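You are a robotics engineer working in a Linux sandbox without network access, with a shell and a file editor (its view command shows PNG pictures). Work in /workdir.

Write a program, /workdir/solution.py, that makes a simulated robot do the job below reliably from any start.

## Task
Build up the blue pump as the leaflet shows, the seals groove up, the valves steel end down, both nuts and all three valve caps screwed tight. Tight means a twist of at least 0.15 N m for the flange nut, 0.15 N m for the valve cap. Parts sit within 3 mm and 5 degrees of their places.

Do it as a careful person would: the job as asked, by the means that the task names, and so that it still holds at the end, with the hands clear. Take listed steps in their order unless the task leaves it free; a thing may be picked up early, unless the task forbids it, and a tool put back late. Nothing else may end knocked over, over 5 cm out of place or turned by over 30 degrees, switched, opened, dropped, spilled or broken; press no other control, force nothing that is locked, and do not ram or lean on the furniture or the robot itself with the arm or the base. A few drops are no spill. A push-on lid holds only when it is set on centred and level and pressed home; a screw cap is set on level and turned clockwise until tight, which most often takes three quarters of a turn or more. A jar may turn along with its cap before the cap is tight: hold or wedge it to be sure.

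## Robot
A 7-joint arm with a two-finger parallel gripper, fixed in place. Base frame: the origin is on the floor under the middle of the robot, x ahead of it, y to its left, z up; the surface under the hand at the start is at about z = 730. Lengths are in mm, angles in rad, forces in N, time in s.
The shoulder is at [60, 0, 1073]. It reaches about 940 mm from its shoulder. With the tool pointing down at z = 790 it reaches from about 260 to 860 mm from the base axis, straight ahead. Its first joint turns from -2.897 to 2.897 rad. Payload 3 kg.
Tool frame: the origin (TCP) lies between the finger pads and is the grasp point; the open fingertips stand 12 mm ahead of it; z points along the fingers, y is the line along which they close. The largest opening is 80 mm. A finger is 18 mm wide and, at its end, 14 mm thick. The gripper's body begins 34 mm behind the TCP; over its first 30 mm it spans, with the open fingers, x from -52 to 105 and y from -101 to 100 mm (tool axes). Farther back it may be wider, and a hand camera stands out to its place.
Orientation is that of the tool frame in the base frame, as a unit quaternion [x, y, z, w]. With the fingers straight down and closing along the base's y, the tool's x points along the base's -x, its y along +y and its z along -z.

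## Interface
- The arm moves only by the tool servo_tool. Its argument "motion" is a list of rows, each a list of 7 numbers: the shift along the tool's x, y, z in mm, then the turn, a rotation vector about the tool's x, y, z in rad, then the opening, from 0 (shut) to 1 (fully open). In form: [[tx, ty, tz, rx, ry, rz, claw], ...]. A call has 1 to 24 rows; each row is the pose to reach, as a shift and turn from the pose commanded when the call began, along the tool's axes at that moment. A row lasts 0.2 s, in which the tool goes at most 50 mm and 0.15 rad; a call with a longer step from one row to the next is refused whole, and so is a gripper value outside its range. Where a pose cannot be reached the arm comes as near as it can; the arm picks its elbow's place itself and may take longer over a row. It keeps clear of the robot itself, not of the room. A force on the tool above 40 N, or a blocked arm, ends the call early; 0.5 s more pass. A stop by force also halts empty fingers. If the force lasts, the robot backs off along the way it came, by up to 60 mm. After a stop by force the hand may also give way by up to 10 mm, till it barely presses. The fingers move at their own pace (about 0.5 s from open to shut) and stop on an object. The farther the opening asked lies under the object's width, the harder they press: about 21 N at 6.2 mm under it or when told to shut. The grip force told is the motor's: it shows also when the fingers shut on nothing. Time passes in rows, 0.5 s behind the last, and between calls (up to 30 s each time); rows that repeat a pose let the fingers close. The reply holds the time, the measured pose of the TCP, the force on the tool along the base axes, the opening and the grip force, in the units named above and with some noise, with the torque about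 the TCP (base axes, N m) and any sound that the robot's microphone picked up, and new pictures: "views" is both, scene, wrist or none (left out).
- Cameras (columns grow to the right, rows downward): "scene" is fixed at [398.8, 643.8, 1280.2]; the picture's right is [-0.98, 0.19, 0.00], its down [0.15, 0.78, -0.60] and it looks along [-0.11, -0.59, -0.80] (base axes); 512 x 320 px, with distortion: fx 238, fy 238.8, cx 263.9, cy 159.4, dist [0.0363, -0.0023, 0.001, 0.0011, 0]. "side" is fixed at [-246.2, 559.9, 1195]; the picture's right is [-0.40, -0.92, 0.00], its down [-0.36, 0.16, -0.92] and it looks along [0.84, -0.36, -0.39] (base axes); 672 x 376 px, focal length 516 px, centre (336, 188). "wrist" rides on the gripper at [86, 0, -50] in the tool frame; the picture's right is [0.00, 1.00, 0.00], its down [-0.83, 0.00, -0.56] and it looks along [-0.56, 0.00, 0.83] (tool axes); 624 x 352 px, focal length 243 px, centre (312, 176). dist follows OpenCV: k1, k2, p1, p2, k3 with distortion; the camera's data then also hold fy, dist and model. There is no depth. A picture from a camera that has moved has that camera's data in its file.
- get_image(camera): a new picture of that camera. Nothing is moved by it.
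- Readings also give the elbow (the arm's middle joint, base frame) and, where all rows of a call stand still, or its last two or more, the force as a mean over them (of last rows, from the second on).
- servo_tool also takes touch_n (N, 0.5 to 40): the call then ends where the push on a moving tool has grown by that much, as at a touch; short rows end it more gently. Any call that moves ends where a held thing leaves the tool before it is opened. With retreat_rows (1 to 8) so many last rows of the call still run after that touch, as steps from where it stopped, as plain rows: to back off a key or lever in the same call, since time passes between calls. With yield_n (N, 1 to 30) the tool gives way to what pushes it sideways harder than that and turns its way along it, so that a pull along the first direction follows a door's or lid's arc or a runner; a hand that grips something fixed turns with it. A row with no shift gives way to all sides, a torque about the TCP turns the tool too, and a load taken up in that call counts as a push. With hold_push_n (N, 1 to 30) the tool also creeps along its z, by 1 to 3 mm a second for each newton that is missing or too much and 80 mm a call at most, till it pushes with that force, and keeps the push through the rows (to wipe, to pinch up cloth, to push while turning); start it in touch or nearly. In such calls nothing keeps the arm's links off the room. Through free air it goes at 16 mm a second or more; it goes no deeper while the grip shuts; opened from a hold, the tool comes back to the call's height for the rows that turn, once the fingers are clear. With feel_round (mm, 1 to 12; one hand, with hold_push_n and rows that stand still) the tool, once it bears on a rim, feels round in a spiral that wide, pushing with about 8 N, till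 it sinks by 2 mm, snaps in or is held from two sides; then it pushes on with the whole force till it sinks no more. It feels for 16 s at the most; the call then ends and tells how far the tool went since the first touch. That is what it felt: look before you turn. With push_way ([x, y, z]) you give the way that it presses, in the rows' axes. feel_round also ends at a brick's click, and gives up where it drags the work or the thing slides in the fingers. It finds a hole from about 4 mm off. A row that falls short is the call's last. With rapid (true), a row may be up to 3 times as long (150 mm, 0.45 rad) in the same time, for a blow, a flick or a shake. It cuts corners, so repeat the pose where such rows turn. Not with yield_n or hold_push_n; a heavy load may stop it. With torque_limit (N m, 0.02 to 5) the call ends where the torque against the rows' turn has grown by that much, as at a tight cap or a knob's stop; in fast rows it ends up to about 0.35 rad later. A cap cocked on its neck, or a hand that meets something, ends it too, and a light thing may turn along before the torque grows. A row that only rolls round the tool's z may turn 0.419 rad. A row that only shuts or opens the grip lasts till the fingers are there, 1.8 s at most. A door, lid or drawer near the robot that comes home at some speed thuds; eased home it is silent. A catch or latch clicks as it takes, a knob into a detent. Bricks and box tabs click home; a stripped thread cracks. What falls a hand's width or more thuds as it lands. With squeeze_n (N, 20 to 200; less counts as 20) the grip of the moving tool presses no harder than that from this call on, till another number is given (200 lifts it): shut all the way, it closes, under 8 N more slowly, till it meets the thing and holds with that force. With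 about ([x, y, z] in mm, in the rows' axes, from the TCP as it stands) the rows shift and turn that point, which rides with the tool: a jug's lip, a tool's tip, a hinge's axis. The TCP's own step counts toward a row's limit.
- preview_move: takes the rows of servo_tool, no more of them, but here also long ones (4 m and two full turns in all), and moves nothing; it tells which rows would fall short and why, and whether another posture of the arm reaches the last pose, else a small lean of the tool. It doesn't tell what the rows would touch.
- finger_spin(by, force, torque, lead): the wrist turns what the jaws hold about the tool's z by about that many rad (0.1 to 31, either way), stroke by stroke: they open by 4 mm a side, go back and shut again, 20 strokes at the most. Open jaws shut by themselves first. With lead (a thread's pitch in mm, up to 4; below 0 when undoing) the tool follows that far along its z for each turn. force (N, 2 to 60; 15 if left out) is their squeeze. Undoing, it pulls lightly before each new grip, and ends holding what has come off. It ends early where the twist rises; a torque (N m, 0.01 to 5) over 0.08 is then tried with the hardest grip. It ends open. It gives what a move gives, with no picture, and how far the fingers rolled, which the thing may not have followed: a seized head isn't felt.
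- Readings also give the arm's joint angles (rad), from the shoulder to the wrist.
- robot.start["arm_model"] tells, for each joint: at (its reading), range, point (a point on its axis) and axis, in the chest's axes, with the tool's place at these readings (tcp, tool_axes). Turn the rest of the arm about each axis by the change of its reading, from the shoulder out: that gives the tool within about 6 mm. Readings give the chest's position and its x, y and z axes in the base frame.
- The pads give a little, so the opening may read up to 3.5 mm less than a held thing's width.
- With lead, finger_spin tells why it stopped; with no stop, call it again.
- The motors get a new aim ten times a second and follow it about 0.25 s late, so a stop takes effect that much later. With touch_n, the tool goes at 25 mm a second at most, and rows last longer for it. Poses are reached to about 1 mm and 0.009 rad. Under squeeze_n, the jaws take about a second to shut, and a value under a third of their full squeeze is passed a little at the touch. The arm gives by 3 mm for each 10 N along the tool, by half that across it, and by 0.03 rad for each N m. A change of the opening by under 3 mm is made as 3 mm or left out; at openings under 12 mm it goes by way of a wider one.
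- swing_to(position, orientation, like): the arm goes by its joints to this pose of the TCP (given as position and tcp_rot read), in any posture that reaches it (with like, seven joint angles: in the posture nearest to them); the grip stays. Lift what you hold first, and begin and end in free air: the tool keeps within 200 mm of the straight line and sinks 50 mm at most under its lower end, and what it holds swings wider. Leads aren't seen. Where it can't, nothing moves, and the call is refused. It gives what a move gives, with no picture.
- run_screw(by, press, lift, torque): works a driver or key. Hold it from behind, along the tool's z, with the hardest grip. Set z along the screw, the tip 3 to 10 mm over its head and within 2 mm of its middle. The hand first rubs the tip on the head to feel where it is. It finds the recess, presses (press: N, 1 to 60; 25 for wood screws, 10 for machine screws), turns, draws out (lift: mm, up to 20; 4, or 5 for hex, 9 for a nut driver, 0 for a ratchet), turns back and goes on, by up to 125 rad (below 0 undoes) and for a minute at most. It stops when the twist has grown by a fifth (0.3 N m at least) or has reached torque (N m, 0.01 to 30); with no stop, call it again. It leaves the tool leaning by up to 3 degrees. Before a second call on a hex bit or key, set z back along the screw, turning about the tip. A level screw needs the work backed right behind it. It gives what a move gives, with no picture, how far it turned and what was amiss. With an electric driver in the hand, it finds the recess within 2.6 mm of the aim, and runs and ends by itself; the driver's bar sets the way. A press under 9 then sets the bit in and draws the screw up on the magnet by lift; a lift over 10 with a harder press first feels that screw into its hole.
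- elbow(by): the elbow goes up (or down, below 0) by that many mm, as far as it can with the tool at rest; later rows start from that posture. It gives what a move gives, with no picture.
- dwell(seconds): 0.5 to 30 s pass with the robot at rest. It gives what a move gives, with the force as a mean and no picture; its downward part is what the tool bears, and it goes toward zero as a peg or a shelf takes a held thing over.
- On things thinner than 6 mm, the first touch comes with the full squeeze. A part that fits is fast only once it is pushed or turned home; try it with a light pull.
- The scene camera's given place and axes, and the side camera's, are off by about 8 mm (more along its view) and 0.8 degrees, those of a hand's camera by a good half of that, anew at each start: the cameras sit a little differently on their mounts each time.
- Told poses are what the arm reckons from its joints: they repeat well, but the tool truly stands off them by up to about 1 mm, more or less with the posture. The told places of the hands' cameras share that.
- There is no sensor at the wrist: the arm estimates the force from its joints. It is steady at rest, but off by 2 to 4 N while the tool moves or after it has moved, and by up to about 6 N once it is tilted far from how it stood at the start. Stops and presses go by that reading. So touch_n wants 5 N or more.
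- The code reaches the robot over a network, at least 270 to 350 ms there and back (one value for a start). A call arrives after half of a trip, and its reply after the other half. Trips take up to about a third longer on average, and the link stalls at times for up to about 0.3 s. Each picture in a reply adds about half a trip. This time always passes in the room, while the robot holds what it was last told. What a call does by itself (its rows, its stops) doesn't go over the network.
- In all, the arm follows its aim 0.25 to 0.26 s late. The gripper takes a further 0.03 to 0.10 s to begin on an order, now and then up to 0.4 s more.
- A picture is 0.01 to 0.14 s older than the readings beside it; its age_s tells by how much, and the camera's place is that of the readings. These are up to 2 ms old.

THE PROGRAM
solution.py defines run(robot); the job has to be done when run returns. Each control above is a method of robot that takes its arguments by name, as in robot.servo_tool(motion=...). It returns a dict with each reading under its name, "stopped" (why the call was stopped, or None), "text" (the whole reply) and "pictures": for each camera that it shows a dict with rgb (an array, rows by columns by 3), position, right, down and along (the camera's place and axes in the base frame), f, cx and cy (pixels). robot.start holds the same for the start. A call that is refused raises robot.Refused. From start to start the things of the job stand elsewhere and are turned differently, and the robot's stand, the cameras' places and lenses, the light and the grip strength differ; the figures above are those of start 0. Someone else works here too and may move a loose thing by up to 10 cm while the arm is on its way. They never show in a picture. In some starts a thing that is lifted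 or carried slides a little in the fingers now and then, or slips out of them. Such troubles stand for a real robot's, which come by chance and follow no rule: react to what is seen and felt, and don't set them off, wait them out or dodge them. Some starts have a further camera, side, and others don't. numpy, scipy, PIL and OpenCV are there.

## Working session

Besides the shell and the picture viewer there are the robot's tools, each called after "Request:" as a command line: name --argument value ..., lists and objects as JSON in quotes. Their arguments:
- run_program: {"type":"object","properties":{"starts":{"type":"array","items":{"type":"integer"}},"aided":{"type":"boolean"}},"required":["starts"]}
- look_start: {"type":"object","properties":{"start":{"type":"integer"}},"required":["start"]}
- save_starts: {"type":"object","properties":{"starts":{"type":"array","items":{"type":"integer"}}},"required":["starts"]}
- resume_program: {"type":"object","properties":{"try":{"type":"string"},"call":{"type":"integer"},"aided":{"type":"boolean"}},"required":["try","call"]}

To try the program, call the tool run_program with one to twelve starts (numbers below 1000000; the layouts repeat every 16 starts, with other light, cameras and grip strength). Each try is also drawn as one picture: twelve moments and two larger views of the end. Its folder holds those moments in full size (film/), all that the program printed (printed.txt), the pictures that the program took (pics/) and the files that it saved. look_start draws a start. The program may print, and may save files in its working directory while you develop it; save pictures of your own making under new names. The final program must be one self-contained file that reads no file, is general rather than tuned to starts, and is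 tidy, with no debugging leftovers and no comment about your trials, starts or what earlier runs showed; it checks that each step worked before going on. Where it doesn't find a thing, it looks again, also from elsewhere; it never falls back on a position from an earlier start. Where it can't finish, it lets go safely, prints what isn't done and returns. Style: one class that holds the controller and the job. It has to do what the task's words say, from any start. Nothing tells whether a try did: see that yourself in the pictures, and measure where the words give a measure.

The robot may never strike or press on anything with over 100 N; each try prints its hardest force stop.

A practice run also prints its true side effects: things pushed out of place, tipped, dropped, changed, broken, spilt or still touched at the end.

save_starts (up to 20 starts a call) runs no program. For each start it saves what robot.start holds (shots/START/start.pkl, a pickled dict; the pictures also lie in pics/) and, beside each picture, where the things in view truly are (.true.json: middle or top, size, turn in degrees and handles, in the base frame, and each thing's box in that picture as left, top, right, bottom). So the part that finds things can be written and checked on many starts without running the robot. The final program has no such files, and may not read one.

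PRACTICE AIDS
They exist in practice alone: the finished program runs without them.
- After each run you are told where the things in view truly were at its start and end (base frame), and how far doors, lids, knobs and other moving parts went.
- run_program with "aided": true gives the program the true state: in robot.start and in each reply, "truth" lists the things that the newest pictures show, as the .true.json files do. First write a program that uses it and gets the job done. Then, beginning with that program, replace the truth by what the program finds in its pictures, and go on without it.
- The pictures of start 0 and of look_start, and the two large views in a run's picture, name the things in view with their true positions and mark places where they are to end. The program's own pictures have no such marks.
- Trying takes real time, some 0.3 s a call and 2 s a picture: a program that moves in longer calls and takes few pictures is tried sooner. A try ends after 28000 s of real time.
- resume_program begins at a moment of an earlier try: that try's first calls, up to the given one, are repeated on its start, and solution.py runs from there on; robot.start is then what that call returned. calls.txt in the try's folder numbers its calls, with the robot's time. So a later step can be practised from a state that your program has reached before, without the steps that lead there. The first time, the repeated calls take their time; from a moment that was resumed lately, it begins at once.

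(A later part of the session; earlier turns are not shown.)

```bash
cd /workdir; cat src/e_plan.py; cat t41.py
```

```text
    # ------------------------------------------------------------- planning

    def height_map(self, without=()):
        """How tall everything on the bench is."""
        bodies = [(solid, self.pump, self.back) for solid in self.built_solids()]
        for thing in self.things:
            if not any(thing is other for other in without):
                bodies += [(solid, thing.place, thing.yaw) for solid in solids_of(thing.kind)]
        heights = np.zeros_like(self.fixed)
        for solid, place, yaw in sorted(bodies, key=lambda body: body[0][:, 2].max()):
            cells = np.stack(self.cell_of(self.bench, place + solid @ turn(yaw * UP).T)[::-1], 1)
            cv2.fillConvexPoly(heights, cv2.convexHull(np.int32(np.round(cells))), solid[:, 2].max())
        return np.maximum(heights, self.fixed)

    def grown(self, heights, margin):
        wider = cv2.dilate(heights, disc(margin / self.bench.cell))
        return wider + (wider > 0) * min(0.7 * margin, 6)

    def clears(self, heights, position, axes, points):
        points = np.vstack([position + points @ axes.T, wrist_points(position, axes)])
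        cells = np.clip(np.round(self.cell_of(self.bench, points)).astype(int).T, 0, np.array(heights.shape) - 1)
        return np.all(points[:, 2] - BENCH > heights[tuple(cells.T)])

    def choose(self, poses, opening, without=()):
        """The best of these poses, each given as position, yaw, lean and cost. None if all of them hit something."""
        heights, points = self.height_map(without), hand_points(opening)
        rooms = [(worth, self.grown(heights, margin))
                 for margin, worth in ((2, 0), (4, 6), (6, 8.5), (8, 10), (12, 11.5), (18, 12))]
        best = None
        for position, yaw, lean, cost in sorted(poses, key=lambda pose: pose[3]):
            if best and 12 - cost < best.merit:
                break
            axes, twist = tool_axes(yaw, lean), abs(self.unwrap(yaw, position) - bearing(position) - 0.79)
            reaches = [stretch(at_height(position, z), axes) for z in (position[2], TRAVEL - 20)]
            strain, cramp = max(0, reaches[0] - REACH[1]), max(0, REACH[0] - min(reaches))
            outward, distance = axes[:, 2] @ heading(bearing(position)), math.dist(position[:2], SHOULDER[:2])
            if twist > 2.62 or strain > 10 or outward > max(0.03, (distance - 350) / 520):
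                continue
            cost += 10 * max(0, outward - max(0, distance - 360) / 800)
            cost += 8 * sum(math.dist(position, grip.position) < 12 and abs(wrap(yaw - grip.yaw)) < 0.3
                            and math.dist(lean, grip.lean) < 0.15 for grip in self.failed)
            for worth, room in rooms:
                if not self.clears(room, position, axes, points):
                    break
                merit = worth - cost - 0.5 * twist - 4 * max(0, twist - 2) - 0.7 * strain - 0.3 * cramp
                if best is None or merit > best.merit:
                    best = SimpleNamespace(position=position, yaw=yaw, lean=lean, opening=opening, merit=merit,
                                           worth=worth, cost=cost)
        return best

    def plan_grip(self, thing, without=()):
        """How to take a thing: with the hand upright if there is room and reach for that, else leaning."""
        kind = thing.kind
        opening = kind.grip_width + 13
        if kind.big:
            return self.choose([(thing.place + (kind.grip_height + higher) * UP, thing.yaw + side,
                                 np.array([roll, 0, 0]), 0.4 * higher + 25 * abs(roll) + 2 * math.ceil(abs(roll) / 0.2))
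                                for side in (-math.pi / 2, math.pi / 2) for higher in ((0, 3, 6) if kind is HEAD else [0])
                                for roll in (0, -0.09, 0.09, -0.17, 0.17, -0.26, 0.26)], opening, [thing, *without])
        if kind.tilt:
            ways = np.radians(np.arange(0, 360, 15)) if kind.tilt == math.pi else [thing.yaw]
            poses = [(thing.place + kind.grip_height * UP, way + math.pi * (pitch < 0), pitched(pitch), 0)
                     for way in ways for pitch in TURNING]
            poses += [(thing.place + kind.grip_height * UP, way + side, pitched(pitch), 9 + abs(pitch))
                      for way in ways for side in (0, math.pi) for pitch in (-0.2, 0, 0.2, 0.4, 0.6)]
            return self.choose(poses, opening + 4, [thing, *without])
        opening += 3 * bool(kind.flats)
        points, poses = hand_points(opening), []
        for roll in 0.08 * np.arange(-3, 4):
            for pitch in 0.1 * np.arange(-4, 8):
                lean = np.array([roll, pitch, 0])
                lowest = max(kind.grip_height, 1.5 - (points @ tool_axes(0, lean)[2]).min())
                for height in (lowest, lowest + 3):
                    overlap = kind.height - height + FINGERTIP * math.cos(pitch) - abs(roll) * kind.grip_width / 2
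                    cost = 4 * lean.any() + 6 * abs(pitch) + 25 * abs(roll) + (height - lowest) + max(0, 5 - overlap)
                    if overlap > 2.5:
                        poses += [(thing.place + height * UP, thing.yaw + turned, lean,
                                   cost + 2 * abs(wrap(6 * turned)) * bool(kind.flats))
                                  for turned in np.radians(np.arange(0, 360, 5))]
        return self.choose(poses, opening, [thing, *without])

    @staticmethod
    def serves(grip, kind):
        """Whether this grip does for fitting an upright part, or for turning a fallen one."""
        return grip.lean[1] in TURNING if kind.tilt else not grip.lean.any()

    def hindered(self, thing):
        """How many of the parts that are due before this thing could not be taken with it on the bench."""
        due = [step.kind for step, _ in self.to_do]
        due = due[:next((k for k, kind in enumerate(due) if kind is thing.kind), 0)]
        parts = [part for part in self.things if any(part.kind is kind for kind in due)
                 and math.dist(part.place, thing.place) < thing.kind.radius + (190 if thing.kind.big else 110)]
        self.things.append(thing)
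        grips = [(self.plan_grip(part), part.kind is due[0]) for part in parts]
        self.things.pop()
        return sum(1 + 2 * urgent for grip, urgent in grips if not (grip and grip.worth))

    def ways_down(self, held, kind, place):
        """Ways to put the held thing down at this place, each as the count of its flaws, the hand's pose, and the
        thing as it is then. For a thing on its side the yaw decides how it can be taken again."""
        yaws = (-math.pi / 2, math.pi / 2) if held.kind.big else np.radians(np.arange(0, 360, 10))
        ways = []
        for choice in yaws[::3, None] if 0 < kind.tilt < math.pi else [yaws]:
            pose = self.choose([(place + held.height * UP, self.back + yaw, held.grip.lean, 0) for yaw in choice],
                               held.grip.opening)
            thing = pose and SimpleNamespace(kind=kind, place=place, yaw=pose.yaw + held.turned)
            grip = pose and self.plan_grip(thing)
            if grip:
                flaws = 2 * (not self.serves(grip, kind)) + (min(pose.worth, grip.worth) < 6) + (pose.merit < 0)
                ways.append((flaws, pose, thing))
        return ways

    def free_spot(self, held, kind):
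        """Where to stand the held thing so that the upright hand can take it: the hand's pose, and the thing there."""
        free = np.uint8(self.height_map() == 0) & self.bare
        room = np.minimum(cv2.distanceTransform(free, cv2.DIST_L2, 5) * self.bench.cell, 70)
        if held.kind.big:
            room = cv2.erode(room, np.ones((1, round(170 / self.bench.cell))))
        across, along = np.meshgrid(*[(np.arange(size) - size // 2) * self.bench.cell for size in self.bench.shape],
                                    indexing='ij')
        merit = np.where((abs(across + 60) < 145) & (abs(along) < 230) & (room > held.kind.radius + 4),
                         room + 20 - 0.03 * np.hypot(across + 100, along), 0)
        spots = []
        while merit.max() > 0 and len(spots) < 14 and all(flaws for flaws, _, _ in spots):
            cell = np.unravel_index(merit.argmax(), merit.shape)
            merit[np.hypot(across - across[cell], along - along[cell]) < 30] = 0
            place = at_height(self.place_of(self.bench, *cell), BENCH)
            ways = self.ways_down(held, kind, place) if math.dist(place[:2], SHOULDER[:2]) > 335 else []
            if ways:
                flaws, pose, thing = min(ways, key=lambda way: (way[0], -way[1].merit))
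                spots.append((flaws + self.hindered(thing), pose, thing))
        if not spots:
            raise RuntimeError(f'there is no room to put the {held.kind.name} down')
        DBG('spots', [int(s[0]) for s in spots])
        return min(spots, key=lambda spot: spot[0])[1:]

    def tipping_pose(self, held):
        """A pose of the hand, leaning away from the robot or sideways, in which the head that it holds lying stands
        on the rim of its foot. None if there is no room."""
        free = cv2.erode(np.uint8(self.height_map() == 0) & self.bare, disc(3))
        footprint = np.array([(x, y, 0) for x in range(-45, 46, 10) for y in range(-105, 106, 10)])
        lean = np.array([math.copysign(TIPPING, math.sin(held.turned)), 0, 0])
        from_rim = turn([0, -TIPPING, 0]) @ [HEAD_HEIGHT / 2, 0, held.height - 2]
        poses = []
        for across in range(-200, -40, 8):
            for along in range(-200, 201, 16):
                rim = self.on_bench(across, along, BENCH)
                for top in self.back + np.radians(np.arange(60, 301, 15)):
                    cells = np.round(self.cell_of(self.bench, rim + footprint @ turn(top * UP).T)).astype(int)
                    if math.cos(top - bearing(rim)) < 0.3 and free[tuple(cells)].all():
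                        poses.append((rim + turn(top * UP) @ from_rim, top - held.turned, lean,
                                      0.01 * math.hypot(across + 130, along)))
        return self.choose(poses, HEAD_HEIGHT + 3)

    def next_pick(self, kind):
        """The part of this kind that is easiest to take, or a thing that has to make room for one; and its grip."""
        parts = [thing for thing in self.things if thing.kind.name == kind.name]
        plans = [(grip.merit, part, grip) for part in parts for grip in [self.plan_grip(part)] if grip]
        if not any(grip.worth for _, _, grip in plans):
            for part in parts:
                for other in self.things:
                    if other is not part and other.kind.grip_width and math.dist(other.place, part.place) < 170:
                        after, grip = self.plan_grip(part, [other]), self.plan_grip(other)
                        if after and grip:
                            plans.append((min(after.merit, grip.merit) - 3, other, grip))
        return max(plans, key=lambda plan: plan[0], default=(0, None, None))[1:]
"""plan all picks offline on the first survey of one run per layout"""
from t37 import *
import time
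from multiprocessing import Pool
def one(run):
    job,f,W,V=prep(run); vs=V[1:7]+[view(job,f,k) for k in range(15,27)]
    t0=time.time(); job.read_bench(vs); out=[]
    lack=[k.name for k in S.SMALL if job.lacking(k)>0]
    while job.to_do:
        step,along=job.to_do[0]
        for _ in range(6):
            thing,grip=job.next_pick(step.kind)
            if not thing: out.append(f'NO {step.kind.name}'); break
            job.things=[t for t in job.things if t is not thing]
            if thing.kind is step.kind and not grip.lean.any():
                if grip.worth<6 or grip.merit<2: out.append(f'{thing.kind.name[:3]} w{grip.worth} m{grip.merit:.0f}')
                break
            held=S.SimpleNamespace(kind=thing.kind,height=grip.position[2]-730,grip=grip,turned=thing.yaw-grip.yaw)
            b=S.bearing(grip.position); o=S.tool_axes(grip.yaw,grip.lean)[:,2]@S.heading(b)
            try: pose,new=job.free_spot(held,thing.kind)
            except RuntimeError: out.append('NO ROOM'); break
            job.things.append(new)
            out.append(f"[{thing.kind.name[:3]} r{math.dist(thing.place[:2],(60,0)):.0f} {grip.lean[0]:.2f},{grip.lean[1]:.1f} out{o:.2f} w{grip.worth}>{pose.worth}]")
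        job.head_on|=step.kind is S.HEAD; job.to_do.pop(0)
    return f"{int(run.split('start')[1])%16} {lack or ''} "+' '.join(out)
if __name__=='__main__':
    R={}
    for run in sorted(glob.glob('runs/04[1-9]_*')+glob.glob('runs/05*')):
        if os.path.exists(run+'/log.pkl'): R[int(run.split('start')[1])%16]=run
    print(len(R),os.cpu_count())
    with Pool(4) as p:
        for l in p.map(one,[R[k] for k in sorted(R)]): print(l)
```

```bash
cd /workdir; cat src/f_job.py; cat src/dev.py; cat mk.sh; cat src/z_tmp.py
```

```text
    # ------------------------------------------------------------- handling

    def unflip(self):
        """Swings a wrist that has flipped over back, high above the bench."""
        self.to_height(1000, 30)
        position = self.on_bench(-90, 0, 1040)
        way = bearing(position)
        self.note(self.robot.swing_to(position=position.tolist(), like=[way, 0, 0, 2.2, 0, 0.95, 0],
                                      orientation=Rotation.from_matrix(tool_axes(way)).as_quat().tolist()))

    def travel(self, position, yaw, lean=LEVEL):
        """Rises, crosses over and comes down to the pose; by way of the pump where the direct way is tight."""
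        points, z = hand_points(self.opening), max(TRAVEL, position[2])
        if self.held and self.held.kind.big:
            points, z = np.vstack([points, box(107, 27, -8, HEAD.grip_height + 6)]), max(z, TRAVEL + 25)
        if self.position[2] < z - 3:
            self.to_height(z, 30)
        if abs(self.joints[4]) > 2.4:
            self.unflip()
        start, end = (self.position, self.yaw, self.lean), (at_height(position, z), self.unwrap(yaw, position), lean)
        room = self.grown(self.height_map(), 14)
        if not all(self.clears(room, *pose, points) and stretch(*pose) > REACH[0] for pose in self.line(start, end, 20)):
            hub = self.on_bench(-50, 0, z + 10)
            for _, way, _ in (start, end):
                self.go(hub, bearing(hub) + np.clip(way - bearing(hub), -1.8, 3.3))
        self.go(*end)
        if z > position[2] and math.dist(self.position[:2], position[:2]) < 20:
            self.go(position, yaw, lean, 25)
        DBG('   travel', self.position - position, self.stopped[:60], np.array(_L.calls[-1][2]['joint angles']))

    def survey(self, views=()):
        """Looks over the whole bench, from other places each time, and lists what lies on it."""
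        self.travel(self.on_bench(-50, 0, 930), self.back)
        self.opening = 0.0
        views, shift = list(views), (0, 35, -35)[self.surveys % 3]
        self.surveys += 1
        for across, turned, pitch, way in ((-130, 0, 0.3, 1), (-10, 0, 0.3, -1),
                                           (-40, math.pi, 0.3, 1), (80, math.pi, 0.45, -1)):
            if across == -40:
                self.go(self.on_bench(0, -60, 930), self.back + math.pi / 2)
            for along in (-150, 20, 190)[::way]:
                views.append(self.look_from(self.on_bench(across, along + shift, 930), self.back + turned, pitch))
        self.read_bench(views)
        strangers = [thing for thing in self.things if not thing.kind.grip_width]
        strangers.sort(key=lambda thing: sum(math.dist(thing.place, place) < 10 for place in self.passed_over))
        for thing in strangers[:4]:
            if any(self.lacking(kind) > 0 for kind in SMALL):
                self.inspect(thing)

    def inspect(self, thing):
        """Looks at an unknown thing from near by, from four sides, and lists it as a part if it is one that lacks."""
        views = []
        for way in self.back + np.arange(-1, 3) * math.pi / 2:
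            pose = self.choose([(thing.place + z * UP, way + turned, pitched(pitch), z / 8 + 5 * (abs(turned) + pitch))
                                for z in (45, 70, 100, 145) for turned in (0, -0.4, 0.4) for pitch in (0, 0.3)], 70)
            if pose:
                self.opening = pose.opening
                self.travel(pose.position, pose.yaw, pose.lean)
                views.append(self.snap())
                self.uncover(views[-1])
        part = views and self.recognise(views, thing.place)
        DBG('inspect', len(_L.calls), thing.place[:2], len(views), part and (part.kind.name, round(part.kind.tilt, 2), part.place[:2], round(part.yaw, 2), round(part.score, 2)), part and TR(part.kind, part.place))
        if part and self.lacking(part.kind.upright) > 0 and not any(
                other.kind.grip_width and math.dist(other.place, part.place) < 10 for other in self.things):
            thing.kind, thing.place, thing.yaw = part.kind, part.place, part.yaw
        else:
            self.passed_over.append(thing.place)

    def refind(self, thing):
        """Takes a close look at a thing and corrects its place. Tells whether it is still there."""
        views = [self.snap()]
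        if thing.kind.big:
            edges, least = ((lying_edges, 0.3) if thing.kind is LYING_HEAD else
                            (head_edges if thing.kind is HEAD else flipped_edges, 0.42))
            pose, share = self.fit(views, edges, [*thing.place, 0, 0, thing.yaw], [4, 4, 0, 0, 0, 0.04], (9, 6, 4, 3, 2))
            place, yaw, there = pose[:3], pose[5], share > least
            DBG('  refind head', (place - thing.place)[:2], 'str 1 share', share, TR(thing.kind, place), 'est', place[:2])
        else:
            place, yaw, strength, share = self.pin(views, thing.kind, thing.place, 5)
            there = strength > 0.47 and share > 0.3
            DBG('  refind', thing.kind.name, (place - thing.place)[:2], 'str', strength, 'share', share, TR(thing.kind, place), 'est', place[:2])
        if there:
            thing.place, thing.yaw = place, yaw
        return there

    def shut_on(self, kind):
        """Closes the jaws: softly on a seal, which has to stay round. Tells whether they hold such a part."""
        soft = kind.name == SEAL.name
        for _ in range(3):
            for opening in (30, 26, 26) if soft else (kind.grip_width + 6, 0):
                self.opening = opening
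                self.stay(5 if soft else 2)
            if not soft or self.width > kind.grip_width - 0.25:
                break
            DBG('  regrip', self.width)
        return self.holds(kind)

    def holds(self, kind):
        return -2 < self.width - kind.grip_width < 5 and self.squeeze > (0.5 if kind.name == SEAL.name else 10)

    def still_held(self):
        if self.held and not self.holds(self.held.kind):
            self.held = None
        return bool(self.held)

    def pick(self, thing, grip):
        """Takes a thing off the bench. Tells whether it is in the jaws."""
        kind, rise = thing.kind, grip.position - thing.place
        DBG('pick', len(_L.calls), kind.name, thing.place[:2], 'yaw', grip.yaw, grip.lean, grip.worth)
        self.opening = grip.opening
        self.travel(grip.position + 50 * UP, grip.yaw, grip.lean)
        if kind.tilt or self.refind(thing):
            self.settle(thing.place + rise + 50 * UP, grip.yaw, grip.lean)
            self.to_height(BENCH + kind.height + 22, 12, touch_n=10)
            for _ in range(2):
                if self.go(thing.place + rise, grip.yaw, grip.lean, 3, touch_n=8):
                    break
            DBG('  down', self.position - thing.place - rise, self.stopped[:50])
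            if self.position[2] < grip.position[2] + 2.5:
                self.settle(thing.place + rise, grip.yaw, grip.lean)
                if self.shut_on(kind):
                    DBG('  shut', self.position - thing.place - rise, self.width, self.squeeze, self.stopped[:50])
                    self.things = [other for other in self.things if other is not thing]
                    self.held = SimpleNamespace(kind=kind, height=self.position[2] - BENCH, grip=grip,
                                                turned=thing.yaw - self.yaw,
                                                offset=(thing.place - self.position) @ self.axes[:, 0])
                    DBG(INHAND(self, 'shut'))
                    self.to_height(self.position[2] + 15, 5)
                    return self.still_held()
                DBG('  MISSED', self.width, self.squeeze)
                self.jaws(grip.opening)
        self.failed.append(grip)
        if not kind.big:
            thing.kind = UNKNOWN
        return False

    def let_go(self):
        """Opens the jaws a little and draws them up."""
        self.jaws(self.held.kind.grip_width + 13)
        self.held = None
        self.to_height(self.position[2] + 20, 6)

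    def set_aside(self, becomes=None):
        """Stands the held thing on a free spot. Tells whether it stayed in the jaws till there."""
        for _ in range(4):
            pose, thing = self.free_spot(self.held, becomes or self.held.kind)
            DBG('aside', len(_L.calls), thing.place, pose.yaw, pose.worth)
            self.travel(pose.position + 35 * UP, pose.yaw, pose.lean)
            self.settle(pose.position + 35 * UP, pose.yaw, pose.lean)
            if math.dist(self.position, pose.position + 35 * UP) < 6:
                break
            self.failed.append(pose)
        else:
            raise RuntimeError(f'no spot for the {self.held.kind.name} could be reached')
        DBG(INHAND(self, 'aside'))
        if not self.still_held():
            return False
        self.to_height(pose.position[2] + 8, 7, touch_n=10)
        self.lower(pose.position[2] - (0.5 if thing.kind is SEAL else 1.5))
        thing.place = at_height(self.position, BENCH)
        self.let_go()
        self.things.append(thing)
        return True

    def turn_over(self):
        """Pitches the hand the other way and puts the fallen part down, which settles a quarter turn further."""
        held, angle = self.held, TURNING[0] - TURNING[1]
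        kind, pitch = held.kind, sum(TURNING) - held.grip.lean[1]
        touching = middle_height(kind.upright, kind.tilt - angle) + (held.height - kind.middle) * math.cos(angle)
        held.height, held.turned = max(touching, kind.grip_height) + 1.5, math.pi * (pitch > 0)
        held.grip = SimpleNamespace(**{**vars(held.grip), 'lean': pitched(pitch)})
        if self.set_aside(kind.then):
            self.things[-1].kind = UNKNOWN

    def draw_clear(self, head):
        """Draws the lying head a little away from the pump, with a fingertip behind its tube in each gap.
        Tells whether there was room for that."""
        away = head.yaw + math.pi * (heading(head.yaw) @ (head.place - self.pump) < 0)
        start = at_height(head.place + 15 * heading(head.yaw) - 16.5 * heading(away), BENCH + 51.5)
        pose = self.choose([(start + 8 * heading(away), away + math.pi, pitched(-pitch), 10 * pitch)
                            for pitch in (0, 0.15, 0.3)], 36, [head])
        DBG('draw', head.place, pose)
        if not pose or (self.pump - head.place) @ heading(self.back) > 130:
            return False
        self.opening = pose.opening
        self.travel(start + 40 * UP, pose.yaw, pose.lean)
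        self.settle(start + 40 * UP, pose.yaw, pose.lean)
        self.lower(start[2])
        self.go(self.position + 35 * heading(away), pose.yaw, pose.lean, 4, touch_n=20)
        return True

    def stand_up(self):
        """Rolls the head, held lying, onto the rim of its foot and pushes it on till it drops upright.
        Tells whether there was room for that."""
        pose = self.tipping_pose(self.held)
        DBG('tipping', len(_L.calls), pose)
        if not pose:
            return False
        self.travel(pose.position + 20 * UP, pose.yaw, pose.lean)
        self.settle(pose.position + 20 * UP, pose.yaw, pose.lean)
        DBG(INHAND(self, 'tipping'))
        if self.still_held():
            self.lower(pose.position[2] - 3, 6)
            self.jaws(pose.opening)
            self.go(self.position - 38 * heading(pose.yaw + self.held.turned) + 7 * UP, pose.yaw, 0.6 * pose.lean, 2)
        self.held = None
        return True

    def fetch(self, kind):
        """Gets a part of this kind into the upright hand."""
        looks = 0
        for _ in range(24):
            thing, grip = self.next_pick(kind)
            lying = next((other for other in self.things if other.kind is LYING_HEAD), None)
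            cramped = not (grip and grip.worth) or thing is lying and grip.lean.any() and looks < 3
            if not (lying and cramped and self.draw_clear(lying)) and thing and self.pick(thing, grip):
                if thing.kind is kind and self.serves(grip, kind):
                    return
                if thing.kind.tilt and self.serves(grip, thing.kind):
                    self.turn_over()
                elif not (thing.kind.big and thing.kind is not HEAD and self.stand_up()) and self.set_aside():
                    continue
            looks += 1
            if looks > 10:
                break
            self.survey()
        raise RuntimeError(f'no {kind.name} could be picked up')

    # ------------------------------------------------------------------ job

    def over(self, along, z):
        """The pose of the hand over a place on the pump."""
        return self.on_bench(0, along, z), self.back + math.pi / 2

    def aim(self, along, z, shift=(0, 0)):
        """Brings the held part over its place."""
        position, yaw = self.over(along, z)
        self.settle(position + self.axes[:, :2] @ np.subtract(shift, (self.held.offset, 0)), yaw, tolerance=0.3)

    def slip_on(self, step, along):
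        """Takes a seal over the rim in one short stroke, since the soft grip cannot feel its way."""
        z = step.rim + self.held.height + 1.2
        self.to_height(z + 1, 5)
        self.aim(along, z)
        self.to_height(self.position[2] - 5, 6)
        self.lower(step.release + self.held.height)

    def feel_in(self, step, along):
        """Lowers the held part into its place, trying a little to the side where it meets the rim.
        Tells whether it went in."""
        rim, release = step.rim + self.held.height, step.release + self.held.height
        self.to_height(rim + 5, 4, touch_n=8)
        for shift in SEARCH:
            self.aim(along, self.position[2], shift)
            self.lower(release)
            if self.position[2] < rim - 3.5:
                break
            DBG('  RIM', shift, self.position[2] - self.held.height)
            self.to_height(self.position[2] + 3.5, 3.5)
        else:
            return False
        if not step.kind.flats and self.position[2] > release + 4.5:
            self.lower(release, 14)
        return self.position[2] < release + 8 and self.holds(step.kind)

    def spin(self, by):
        """Turns the hexagon between the jaws, following its thread. Tells how far it sank."""
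        reply = self.note(self.robot.finger_spin(by=by, force=40, torque=TIGHT if by > 0 else 3 * TIGHT,
                                                 lead=math.copysign(THREAD_PITCH, by)))
        self.opening = self.width
        DBG('   spin', by, self.position, reply.get('fingers rolled'), self.stopped[:70], self.width)
        return reply.get('fingers rolled', 0) * THREAD_PITCH / (2 * math.pi)

    def screw(self, step, along, foot):
        """Turns a nut or cap, whose foot is at this height, in strokes that stay across the pump, where the open
        fingers miss its neighbours. Tells whether it would turn no further or was turned past its thread's end."""
        across, tight = self.over(along, 0)[1], False
        DBG('  set', foot)
        for _ in range(32):
            if self.squeeze < 5:
                place = self.on_bench(0, along, max(foot, step.seat) + step.kind.grip_height)
                yaw = self.yaw + FLAT * math.floor((across - self.yaw) / FLAT + 1.25)
                self.go(place, yaw, step=5)
                self.settle(place, yaw)
            foot -= self.spin(max(FLAT, self.yaw - across + FLAT))
            tight = 'twist' in self.stopped or foot < step.seat - 3
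            if tight or self.stopped:
                break
        DBG('  screwed', _, foot, tight, self.stopped[:60])
        self.jaws(step.kind.grip_width + 13)
        return tight

    def put_on(self, step, along):
        """Takes the held part to its place and leaves it there, unless it does not go in.
        Tells whether it was screwed tight."""
        held = self.held
        self.travel(*self.over(along, step.rim + held.height + 25))
        DBG(INHAND(self, 'hover', 1))
        if not self.holds(held.kind):
            return False
        if held.kind is SEAL:
            self.slip_on(step, along)
        elif not self.feel_in(step, along):
            self.to_height(step.rim + held.height + 25, 4)
            return False
        if not held.kind.flats:
            self.let_go()
            return False
        self.held = None
        if math.dist(self.position, self.over(along, self.position[2])[0]) > 1:
            self.jaws(held.kind.grip_width + 10)
        return self.screw(step, along, self.position[2] - held.height)

    def seen_home(self, step, along):
        self.opening = step.kind.grip_width + 13
        self.go(*self.over(along, max(self.position[2], step.seat + 75)), step=15)
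        strength = self.pin([self.snap()], step.kind, self.on_bench(0, along, step.seat), 1)[2]
        DBG('  seen', strength)
        return strength > 0.3

    def press(self, step, along, push):
        """Presses on the part with the fingertips. Tells how far its top stands above where it belongs;
        None if they meet nothing."""
        home = step.seat + step.kind.height + FINGERTIP
        lowest = max(home - 4.5, step.release + step.kind.grip_height - 1)
        self.to_height(max(self.position[2], step.rim + step.kind.height + FINGERTIP + 6), 8)
        self.opening = step.probe
        self.go(*self.over(along, self.position[2]))
        self.stay(2)
        self.settle(*self.over(along, self.position[2]))
        self.lower(lowest, push)
        proud = self.position[2] - home if self.position[2] > lowest + 1.3 else None
        DBG('  press', proud)
        self.to_height(self.position[2] + 10, 5)
        return proud

    def take_back(self, step, along, proud):
        """Lifts a part off that stands on its place but is not home."""
        kind = step.kind
        self.jaws(kind.grip_width + 16)
        self.lower(step.seat + proud + kind.grip_height)
        height = self.position[2] - step.seat - proud
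        if kind.flats:
            self.spin(-31)
        if self.shut_on(kind):
            self.held = SimpleNamespace(kind=kind, height=height, turned=math.pi / 2,
                                        grip=SimpleNamespace(lean=LEVEL, opening=kind.grip_width + 13))
            for _ in range(2):
                if self.to_height(step.rim + height + 25, 3, touch_n=25):
                    return
        self.held = None
        self.jaws(kind.grip_width + 13)

    def bring_home(self, step, along, tight):
        """Tells whether a part is home on this place. Presses or screws it on where it is not yet, and takes it
        back where that does not help."""
        kind = step.kind
        falls_home = kind is DOWEL or kind is RETAINER
        for attempt in range(3):
            if falls_home and self.seen_home(step, along):
                return True
            proud = self.press(step, along, step.push + 5 * bool(attempt))
            if proud is None:
                return falls_home and self.seen_home(step, along)
            if proud < SEATED and (tight or not kind.flats):
                return True
            if kind.flats and attempt < 2:
                self.jaws(kind.grip_width + 13)
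                tight = self.screw(step, along, step.seat + proud)
        self.take_back(step, along, proud)
        return False

    def install(self, step, along):
        """Fits one part; starts over with it where that goes wrong."""
        for _ in range(6):
            self.fetch(step.kind)
            tight = self.put_on(step, along)
            if not self.still_held() and self.bring_home(step, along, tight):
                return
            DBG('FAILED', step.kind.name, along, len(_L.calls))
            if not (self.held and self.set_aside()):
                self.survey()
        raise RuntimeError(f'a {step.kind.name} could not be fitted')

    def build(self):
        views = self.find_pump()[1:7]
        self.learn_mat(views)
        self.bench = self.grid(self.pump, 350, 440, 2.0)
        self.fixed = np.zeros(self.bench.shape, np.float32)
        self.survey(views)
        while self.to_do:
            step, along = self.to_do[0]
            self.install(step, along)
            self.head_on |= step.kind is HEAD
            self.to_do.pop(0)
            DBG(FITTED(self, step.kind, along))

    def withdraw(self):
        """Puts down what the jaws still hold and takes the hand clear of the work."""
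        if self.still_held():
            try:
                self.set_aside()
            except RuntimeError:
                self.travel(self.held.grip.position + 30 * UP, self.held.grip.yaw, self.held.grip.lean)
                self.lower(BENCH + self.held.height)
                self.let_go()
        self.to_height(max(self.position[2], TRAVEL + 60), 20)

    def run(self):
        try:
            self.build()
        except (RuntimeError, self.robot.Refused) as trouble:
            left = ', '.join(f'{self.missing(step.kind)} x {step.kind.name}' for step in STEPS if self.missing(step.kind))
            print(f'Stopped, since {trouble}. Not fitted: {left}.')
        self.withdraw()


def run(robot):
    PumpBuilder(robot).run()


# ---- development logging ----
import pickle as _pk, time as _tm
np.set_printoptions(precision=2,suppress=True,linewidth=200)
_out=[]
_NM={'dowel':'hollow dowel','retainer':'seal retainer','seal':'cup seal','nut':'flange nut','valve':'cage valve','cap':'valve cap','head':'alloy pump head'}
def DBG(*x):
    s=' '.join(str(np.round(v,2)) if isinstance(v,(float,np.floating)) else str(v) for v in x)
    if s: _out.append(s)
def _true(kind,near):
    T=_L.truth or []
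    T=[t for t in (T['things'] if isinstance(T,dict) else T) if t['name']==_NM.get(kind.name)]
    return min(T,key=lambda t:np.linalg.norm(np.array(t['centre'])-near),default=None)
def TR(kind,near):
    t=_true(kind,near)
    return t and f"true {t['centre']} yaw {t['yaw']} tilt {t['tilt']} z {t['foot_top_z']}"
def INHAND(job,tag,site=None):
    if not _L.aided: return f'  inhand {tag} w {job.width} f {job.squeeze}'
    v=job.snap(); t=_true(job.held.kind,job.position); s=''
    if t: s=f"tool {(np.array(t['centre'])-job.position)@job.axes} tilt {t['tilt']} yaw {t['yaw']}"
    if site is not None:
        if job.head_on: pose,share=job.fit([v],head_edges,[*job.pump[:2],PLATE,0,0,job.back],[3,3,0,0,0,.01],(4,3,2,2))
        else: pose,share=job.fit([v],pump_edges,[*job.pump,0,0,job.back],[3,3,0,0,0,.01],(4,3,2,2))
        s+=f" refit {(pose[:3]-job.pump)[:2]} {np.degrees(pose[5]-job.back):.2f} {share:.2f}"
    return f'  inhand {tag} #{len(_L.calls)-1} w {job.width} f {job.squeeze} {s}'
def THINGS(job):
    s='things '+' '.join(f'{t.kind.name[:3]}({t.place[0]:.0f},{t.place[1]:.0f})'+(f'{t.score:.1f}' if getattr(t,'score',2)<1.6 else '') for t in job.things)
    return s
def FITTED(job,kind,along):
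    if not _L.aided: return ''
    job.snap(); site=job.on_bench(0,along,820)
    return f'FITTED {kind.name} {along} site {site[:2]} {TR(kind,site)} t {_L.calls[-2][2].get("time_s")}'
class _Log:
    def __init__(s,robot):
        s._r=robot; s.start=robot.start; s.Refused=robot.Refused; s.calls=[('start',{},robot.start)]
        s.truth=robot.start.get('truth'); s.aided=s.truth is not None; s.odd=set()
    def __getattr__(s,name):
        f=getattr(s._r,name)
        def g(**kw):
            try: r=f(**kw)
            except s.Refused as e:
                s.calls.append((name,kw,{'refused':str(e)})); DBG('REFUSED',name,e); raise
            s.calls.append((name,kw,s._strip(r)))
            if name=='get_image':
                s.truth=r.get('truth'); T=s.truth or []
                for t in (T['things'] if isinstance(T,dict) else T):
                    k=(t['name'],*t['centre'],t['tilt'])
                    if t['tilt']>12 and k not in s.odd: s.odd.add(k); DBG('  !! tilted',len(s.calls)-1,k)
            st=r.get('stopped') or ''
            if 'limit' in st or 'left the' in st or 'block' in st: DBG('  !!',len(s.calls)-1,r['position'],r['gripper_width'],st[:70])
            if 'out of reach' in r.get('text',''): DBG('  !! reach',len(s.calls)-1,r['position'],r['joint angles'])
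            for l in r.get('text','').split('\n'):
                if l.startswith('sound') or 'heard' in l: DBG('  !! sound',len(s.calls)-1,l[:100])
            return r
        return g
    def _strip(s,r):
        r=dict(r)
        if r.get('pictures'): r['pictures']={c:{k:v for k,v in p.items() if k!='rgb'} for c,p in r['pictures'].items()}
        return r
    def save(s):
        s.calls[0]=('start',{},s._strip(s.start))
        _pk.dump(s.calls,open('log.pkl','wb')); open('out.txt','w').write('\n'.join(_out)+'\n')
_run=run
def run(robot):
    global _L
    _L=_Log(robot); _out.clear(); t=_tm.time()
    try: _run(_L)
    finally: DBG('wall',_tm.time()-t,'cpu',_tm.process_time()); _L.save()
cd /workdir && cat src/a_head.py src/b_arm.py src/c_cam.py src/d_see.py src/e_plan.py src/f_job.py src/dev.py > solution.py && python3 -m py_compile solution.py
    def survey(self):
        self.opening = 0.0
        self.go(at_height(self.position, 930), self.yaw)
        views = []
        for across, turned, pitch, alongs in ((-130, 0, 0.3, (-150, 20, 190)), (-10, 0, 0.3, (190, 20, -150))):
            for along in alongs:
                views.append(self.look_from(self.on_bench(across, along, 930), self.back + turned, pitch))
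        self.go(self.on_bench(0, -60, 930), self.back + math.pi / 2)
        for across, turned, pitch, alongs in ((-40, math.pi, 0.3, (-150, 20, 190)), (80, math.pi, 0.45, (190, 20, -150))):
            for along in alongs:
                views.append(self.look_from(self.on_bench(across, along, 930), self.back + turned, pitch))
                DBG(self.on_bench(across, along, 930) - self.position, self.stopped)
        return views


def run(robot):
    job = PumpBuilder(robot)
    job.find_pump()
    job.survey()
```

```bash
cd /workdir; cat src/c_cam.py
```

```text
    # -------------------------------------------------------------- cameras

    def snap(self):
        """A picture from the hand camera, taken at rest."""
        picture = self.robot.get_image(camera='wrist')['pictures']['wrist']
        left, _, right = np.linalg.svd(np.stack([picture[k] for k in ('right', 'down', 'along')], 1))
        view = SimpleNamespace(
            rgb=np.asarray(picture['rgb']), eye=np.array(picture['position'], float), axes=left @ right,
            f=picture['f'], centre=np.array([picture['cx'], picture['cy']]) - 0.5)
        view.clear = self.finger_mask(view)
        return view

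    def camera(self, view, mount=None):
        """The camera's true place and its 3 x 4 projection matrix."""
        mount = self.mount if mount is None else mount
        eye = view.eye + view.axes @ mount[:3]
        f = view.f * (1 + mount[6])
        lens = np.array([[f, 0, view.centre[0]], [0, f, view.centre[1]], [0, 0, 1]])
        matrix = lens @ (view.axes @ turn(mount[3:6])).T
        return eye, np.hstack([matrix, -matrix @ eye[:, None]])

    def project(self, view, points, mount=None):
        matrix = self.camera(view, mount)[1]
        image = points @ matrix[:, :3].T + matrix[:, 3]
        return image[..., :2] / np.maximum(image[..., 2:], 1.0)

    def finger_mask(self, view):
        """1 where the fingers do not cover the picture."""
        mask = np.ones(view.rgb.shape[:2], np.uint8)
        slack = 1.5 if self.mount.any() else 8.0
        for side in (-1, 1):
            corners = [(x, side * (self.width / 2 + y), z)
                       for x in (-10 - slack, 10 + slack)
                       for y, z in ((-slack, 12 + slack), (15 + slack, 12 + slack), (28 + slack, -18),
                                    (-slack, -40), (30 + slack, -40))]
            pixels = self.project(view, self.position + np.array(corners) @ self.axes.T)
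            cv2.fillConvexPoly(mask, cv2.convexHull(np.round(pixels).astype(np.int32)), 0)
        return mask

    def grid(self, centre, half_across, half_along, cell, back=None):
        """A level grid round `centre`: rows run toward the bench's back, columns to its left."""
        back = heading(self.back if back is None else back)
        left = np.cross(UP, back)
        rows, columns = round(half_across / cell), round(half_along / cell)
        return SimpleNamespace(origin=at_height(centre, 0) - cell * (rows * back + columns * left), cell=cell,
                               down=cell * back, right=cell * left, shape=(2 * rows + 1, 2 * columns + 1))

    @staticmethod
    def place_of(grid, row, column):
        return grid.origin + row * grid.down + column * grid.right

    @staticmethod
    def cell_of(grid, points):
        offset = (points - grid.origin) / grid.cell ** 2
        return offset @ grid.down, offset @ grid.right

    def homography(self, view, grid, z):
        plane = np.vstack([np.stack([grid.right, grid.down, grid.origin + z * UP], 1), [0, 0, 1]])
        return self.camera(view)[1] @ plane

    def flatten(self, view, image, grid, z):
        """Lays an image of this view onto the grid at height z."""
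        return cv2.warpPerspective(image, self.homography(view, grid, z), grid.shape[::-1],
                                   flags=cv2.INTER_LINEAR | cv2.WARP_INVERSE_MAP)

    @staticmethod
    def nearest_edges(view, pixels, normals, reach):
        """How far along its normal each pixel has to go to lie on an edge, and whether there is one."""
        if not hasattr(view, 'smooth'):
            view.smooth = cv2.GaussianBlur(view.rgb.astype(np.float32), (0, 0), 0.6)
        steps = np.arange(-reach - 1, reach + 1.01, 0.25)
        profile = 0
        for aside in (-1, 0, 1):
            spots = (pixels + aside * normals[:, ::-1] * [1, -1])[:, None] + normals[:, None] * steps[:, None]
            spots = spots.astype(np.float32)
            profile = profile + cv2.remap(view.smooth, spots[..., 0], spots[..., 1], cv2.INTER_CUBIC) / 3
        slope = np.linalg.norm(profile[:, 4:] - profile[:, :-4], axis=2)
        before, here, after, steps = slope[:, :-2], slope[:, 1:-1], slope[:, 2:], steps[3:-3]
        merit = np.where((here >= after) & (here > before), np.sqrt(here) * np.exp(-2 * (steps / reach) ** 2), 0)
        best = np.arange(len(pixels)), merit.argmax(1)
        fine = (before[best] - after[best]) / (2 * (before[best] - 2 * here[best] + after[best]) - 1e-9)
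        found = (merit[best] > 0) & (here[best] > 1.5 + 0.04 * profile.mean((1, 2)))
        return steps[best[1]] + 0.25 * np.clip(fine, -1, 1), found

    def fit(self, views, edges, pose, slack, reaches, mount_slack=None):
        """Moves a model till its edges lie on those in the views.

        `edges(eye)` gives the model's edges in its own frame. `pose` is x, y, z, tip about x and y, and yaw;
        `slack` tells how far each may be off (0 holds it). With `mount_slack` the camera is calibrated too.
        Returns the pose and the share of the edge points in sight that were matched.
        """
        start = np.concatenate([pose, self.mount])
        slack = np.concatenate([slack, np.zeros(7) if mount_slack is None else mount_slack])
        free = np.flatnonzero(slack)
        values, share = start.copy(), 0.0

        def axes_of(v):
            return turn([v[3], v[4], 0]) @ turn(v[5] * UP)

        def pixels_of(v, view, points):
            return self.project(view, v[:3] + points @ axes_of(v).T, v[6:])

        for reach in reaches:
            matches, in_sight = [], 0
            for view in views:
                model = edges((self.camera(view, values[6:])[0] - values[:3]) @ axes_of(values))
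                pixels = pixels_of(values, view, model[:, :3])
                inside = np.all((pixels > 4) & (pixels < np.array(view.clear.shape[::-1]) - 5), 1)
                inside[inside] = view.clear[tuple(np.round(pixels[inside]).astype(int).T[::-1])] > 0
                if not inside.any():
                    continue
                model, pixels = model[inside], pixels[inside]
                tangents = pixels_of(values, view, model[:, :3] + 0.1 * model[:, 3:]) - pixels
                normals = tangents[:, ::-1] * [1, -1] / np.linalg.norm(tangents, axis=1, keepdims=True)
                offsets, found = self.nearest_edges(view, pixels, normals, reach)
                matches.append((view, model[found, :3], (pixels + normals * offsets[:, None])[found], normals[found]))
                in_sight += len(model)

            def misfit(v):
                return np.concatenate([((pixels_of(v, view, points) - goal) * normal).sum(1)
                                       for view, points, goal, normal in matches])

            if sum(len(match[1]) for match in matches) < 8:
                return start[:6], 0.0
            error = misfit(values)
            slopes = np.stack([(misfit(values + 1e-3 * slack[k] * np.eye(13)[k]) - error) / 1e-3 for k in free], 1)
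            drift = (values - start)[free] / slack[free]
            change = np.zeros(len(free))
            for _ in range(12):
                weight = 1 / (1 + ((error + slopes @ change) / (0.2 * reach)) ** 2) ** 2
                change = np.linalg.solve(slopes.T @ (slopes * weight[:, None]) + np.eye(len(free)),
                                         -slopes.T @ (weight * error) - drift)
            values[free] += change * slack[free]
            share = np.sum(abs(error + slopes @ change) < 0.8) / in_sight
        self.mount = values[6:]
        return values[:6], share

    # ----------------------------------------------------------------- pump

    def pump_guesses(self):
        """Places in the scene camera's picture with something blue amid green, the likeliest first."""
        picture = self.robot.get_image(camera='scene')['pictures']['scene']
        cell = 4.0
        x, y = np.meshgrid(np.arange(-100, 950, cell), np.arange(-850, 850, cell), indexing='ij')
        points = np.stack([x, y, np.full_like(x, BENCH + 25)], -1).reshape(-1, 3) - picture['position']
        points = points @ np.stack([picture[k] for k in ('right', 'down', 'along')], 1)
        points[:, 2] = np.maximum(points[:, 2], 0.4 * np.linalg.norm(points[:, :2], axis=1))
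        lens = np.array([[picture['f'], 0, picture['cx']], [0, picture.get('fy', picture['f']), picture['cy']],
                         [0, 0, 1]], float)
        pixels = cv2.projectPoints(points, LEVEL, LEVEL, lens, np.array(picture.get('dist', [0.0] * 5), float))[0]
        flat = cv2.remap(np.asarray(picture['rgb']), pixels.reshape(*x.shape, 2).astype(np.float32), None,
                         cv2.INTER_LINEAR)
        red, green, blue = cv2.split(np.log(cv2.GaussianBlur(flat.astype(np.float32), (0, 0), 0.7) + 6))
        bluish = ramp(blue - red, 0.15, 0.45) * ramp(blue - green, 0.03, 0.18)
        greenish = ((green - red > 0.05) & (green - blue > 0.05)).astype(np.float32)
        merit = cv2.GaussianBlur(bluish, (0, 0), 45 / cell) * cv2.GaussianBlur(greenish, (0, 0), 70 / cell) ** 2
        merit[abs(np.hypot(x - SHOULDER[0], y) - 540) > 220] = 0
        guesses = []
        for _ in range(5):
            best = np.unravel_index(merit.argmax(), merit.shape)
            guesses.append(np.array([x[best], y[best], BENCH]))
            merit[np.hypot(x - x[best], y - y[best]) < 170] = -1
        return guesses

    def spot_pump(self, view, near):
        """The pose of the best match for a pale plate between two blue flanks."""
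        grid = self.grid(near, 260, 260, 2.5, back=0.0)
        flat = self.flatten(view, view.rgb, grid, PLATE - 4).astype(np.float32)
        red, green, blue = cv2.split(np.log(cv2.GaussianBlur(flat, (0, 0), 0.7) + 6))
        light, bluish = (red + green + blue) / 3, ramp(blue - red, 0, 0.4)
        greenish = ramp(green - (red + blue) / 2, 0, 0.2)
        x, y = np.meshgrid(*[np.arange(-130, 131, grid.cell)] * 2, indexing='ij')
        best = (-np.inf,)
        for yaw in np.radians(np.arange(-90, 90, 3)):
            across, along = abs(x * math.cos(yaw) + y * math.sin(yaw)), abs(y * math.cos(yaw) - x * math.sin(yaw))
            top, sides, ends = [(zone / zone.sum()).astype(np.float32) for zone in (
                (across < 23) & (along < 106), (abs(across - 31) < 5) & (along < 75),
                (across < 23) & (abs(along - 117) < 8))]
            merit = (cv2.filter2D(np.minimum(light, 5.0), -1, top - 0.7 * sides - 0.3 * ends)
                     + cv2.filter2D(bluish, -1, 1.5 * sides - top) - cv2.filter2D(greenish, -1, top + 0.5 * sides))
            cell = np.unravel_index(merit.argmax(), merit.shape)
            if merit[cell] > best[0]:
                best = merit[cell], np.array([*self.place_of(grid, *cell)[:2], BENCH, 0, 0, yaw])
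        return best[1]

    def on_bench(self, across, along, z):
        """A point given from the pump's middle: toward the bench's back, and to its left."""
        return at_height(self.pump + across * heading(self.back) + along * heading(self.back + math.pi / 2), z)

    def set_pump(self, pose):
        self.pump = pose[:3]
        self.back = wrap(pose[5] if heading(pose[5]) @ self.pump > 0 else pose[5] + math.pi)

    def look_from(self, position, yaw, pitch=0.0):
        twist = np.clip(self.unwrap(yaw, position) - bearing(position), -1.8, 2.85)
        self.go(position, bearing(position) + twist, pitched(pitch))
        return self.snap()

    def calibrate(self, views, pose):
        """Fits the pump's pose and the camera's mount, taking the views in one by one. Starts over from
        other guesses of the mount till the edges match."""
        chance = np.random.default_rng(0)
        best = 0.0, pose, self.mount
        for attempt in range(15):
            self.mount = 0.6 * min(attempt, 1) * MOUNT_SLACK * chance.normal(size=7)
            fitted = pose
            for count in range(1, len(views) + 1):
                fitted, share = self.fit(views[:count], pump_edges, fitted, [15, 15, 0, 0, 0, 0.05], (9, 6, 4, 3),
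                                         MOUNT_SLACK)
            if share > best[0]:
                best = share, fitted, self.mount
            if attempt >= 2 and best[0] > 0.7:
                break
        share, pose, self.mount = best
        DBG('calib', attempt, pose, share, self.mount)
        if share < 0.55:
            raise RuntimeError('the hand camera could not be calibrated on the pump')
        return pose

    def find_pump(self):
        """Finds the pump and, on its edges, calibrates the hand camera."""
        self.opening = 0.0
        for guess in self.pump_guesses():
            yaw = bearing(guess)
            self.mount = np.zeros(7)
            view = self.look_from(at_height(guess - 70 * heading(yaw), 1050), yaw, 0.3)
            pose, _ = self.fit([view], pump_edges, self.spot_pump(view, guess), [20, 20, 20, 0, 0, 0.1], (5, 3))
            pose, share = self.fit([view], pump_edges, pose, [9, 9, 9, 0.02, 0.02, 0.05], (3, 2))
            DBG('guess', guess, pose, share)
            if share > 0.5:
                break
        else:
            raise RuntimeError('the pump was not found')
        pose[2:5] = BENCH, 0, 0
        self.set_pump(pose)
        views = [view]
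        for turned, across, z, pitch in ((0, -40, 960, 0.4), (-0.9, 0, 930, 0.1), (0.9, 0, 930, 0.1),
                                         (1.57, 0, 940, 0.4), (2.4, 0, 930, 0.1), (3.14, 10, 940, 0.3)):
            views.append(self.look_from(self.on_bench(across, 0, z), self.back + turned, pitch))
        pose = self.calibrate(views, pose)
        self.set_pump(pose)
        self.opening = 70.0
        for turned, along, z in ((3.14, 0, 885), (1.57, 50, 885), (1.57, 50, 848), (1.57, 0, 885), (0, 0, 885),
                                 (-1.57, 0, 885), (-1.57, -50, 848), (-1.57, -50, 885)):
            views.append(self.look_from(self.on_bench(0, along, z), self.back + turned))
        pose, share = self.fit(views[1:], pump_edges, pose, [5, 5, 0, 0, 0, 0.02], (4, 3, 2, 2, 2), MOUNT_SLACK)
        self.set_pump(pose)
        DBG('calib', pose, share, self.mount)
        return views
```

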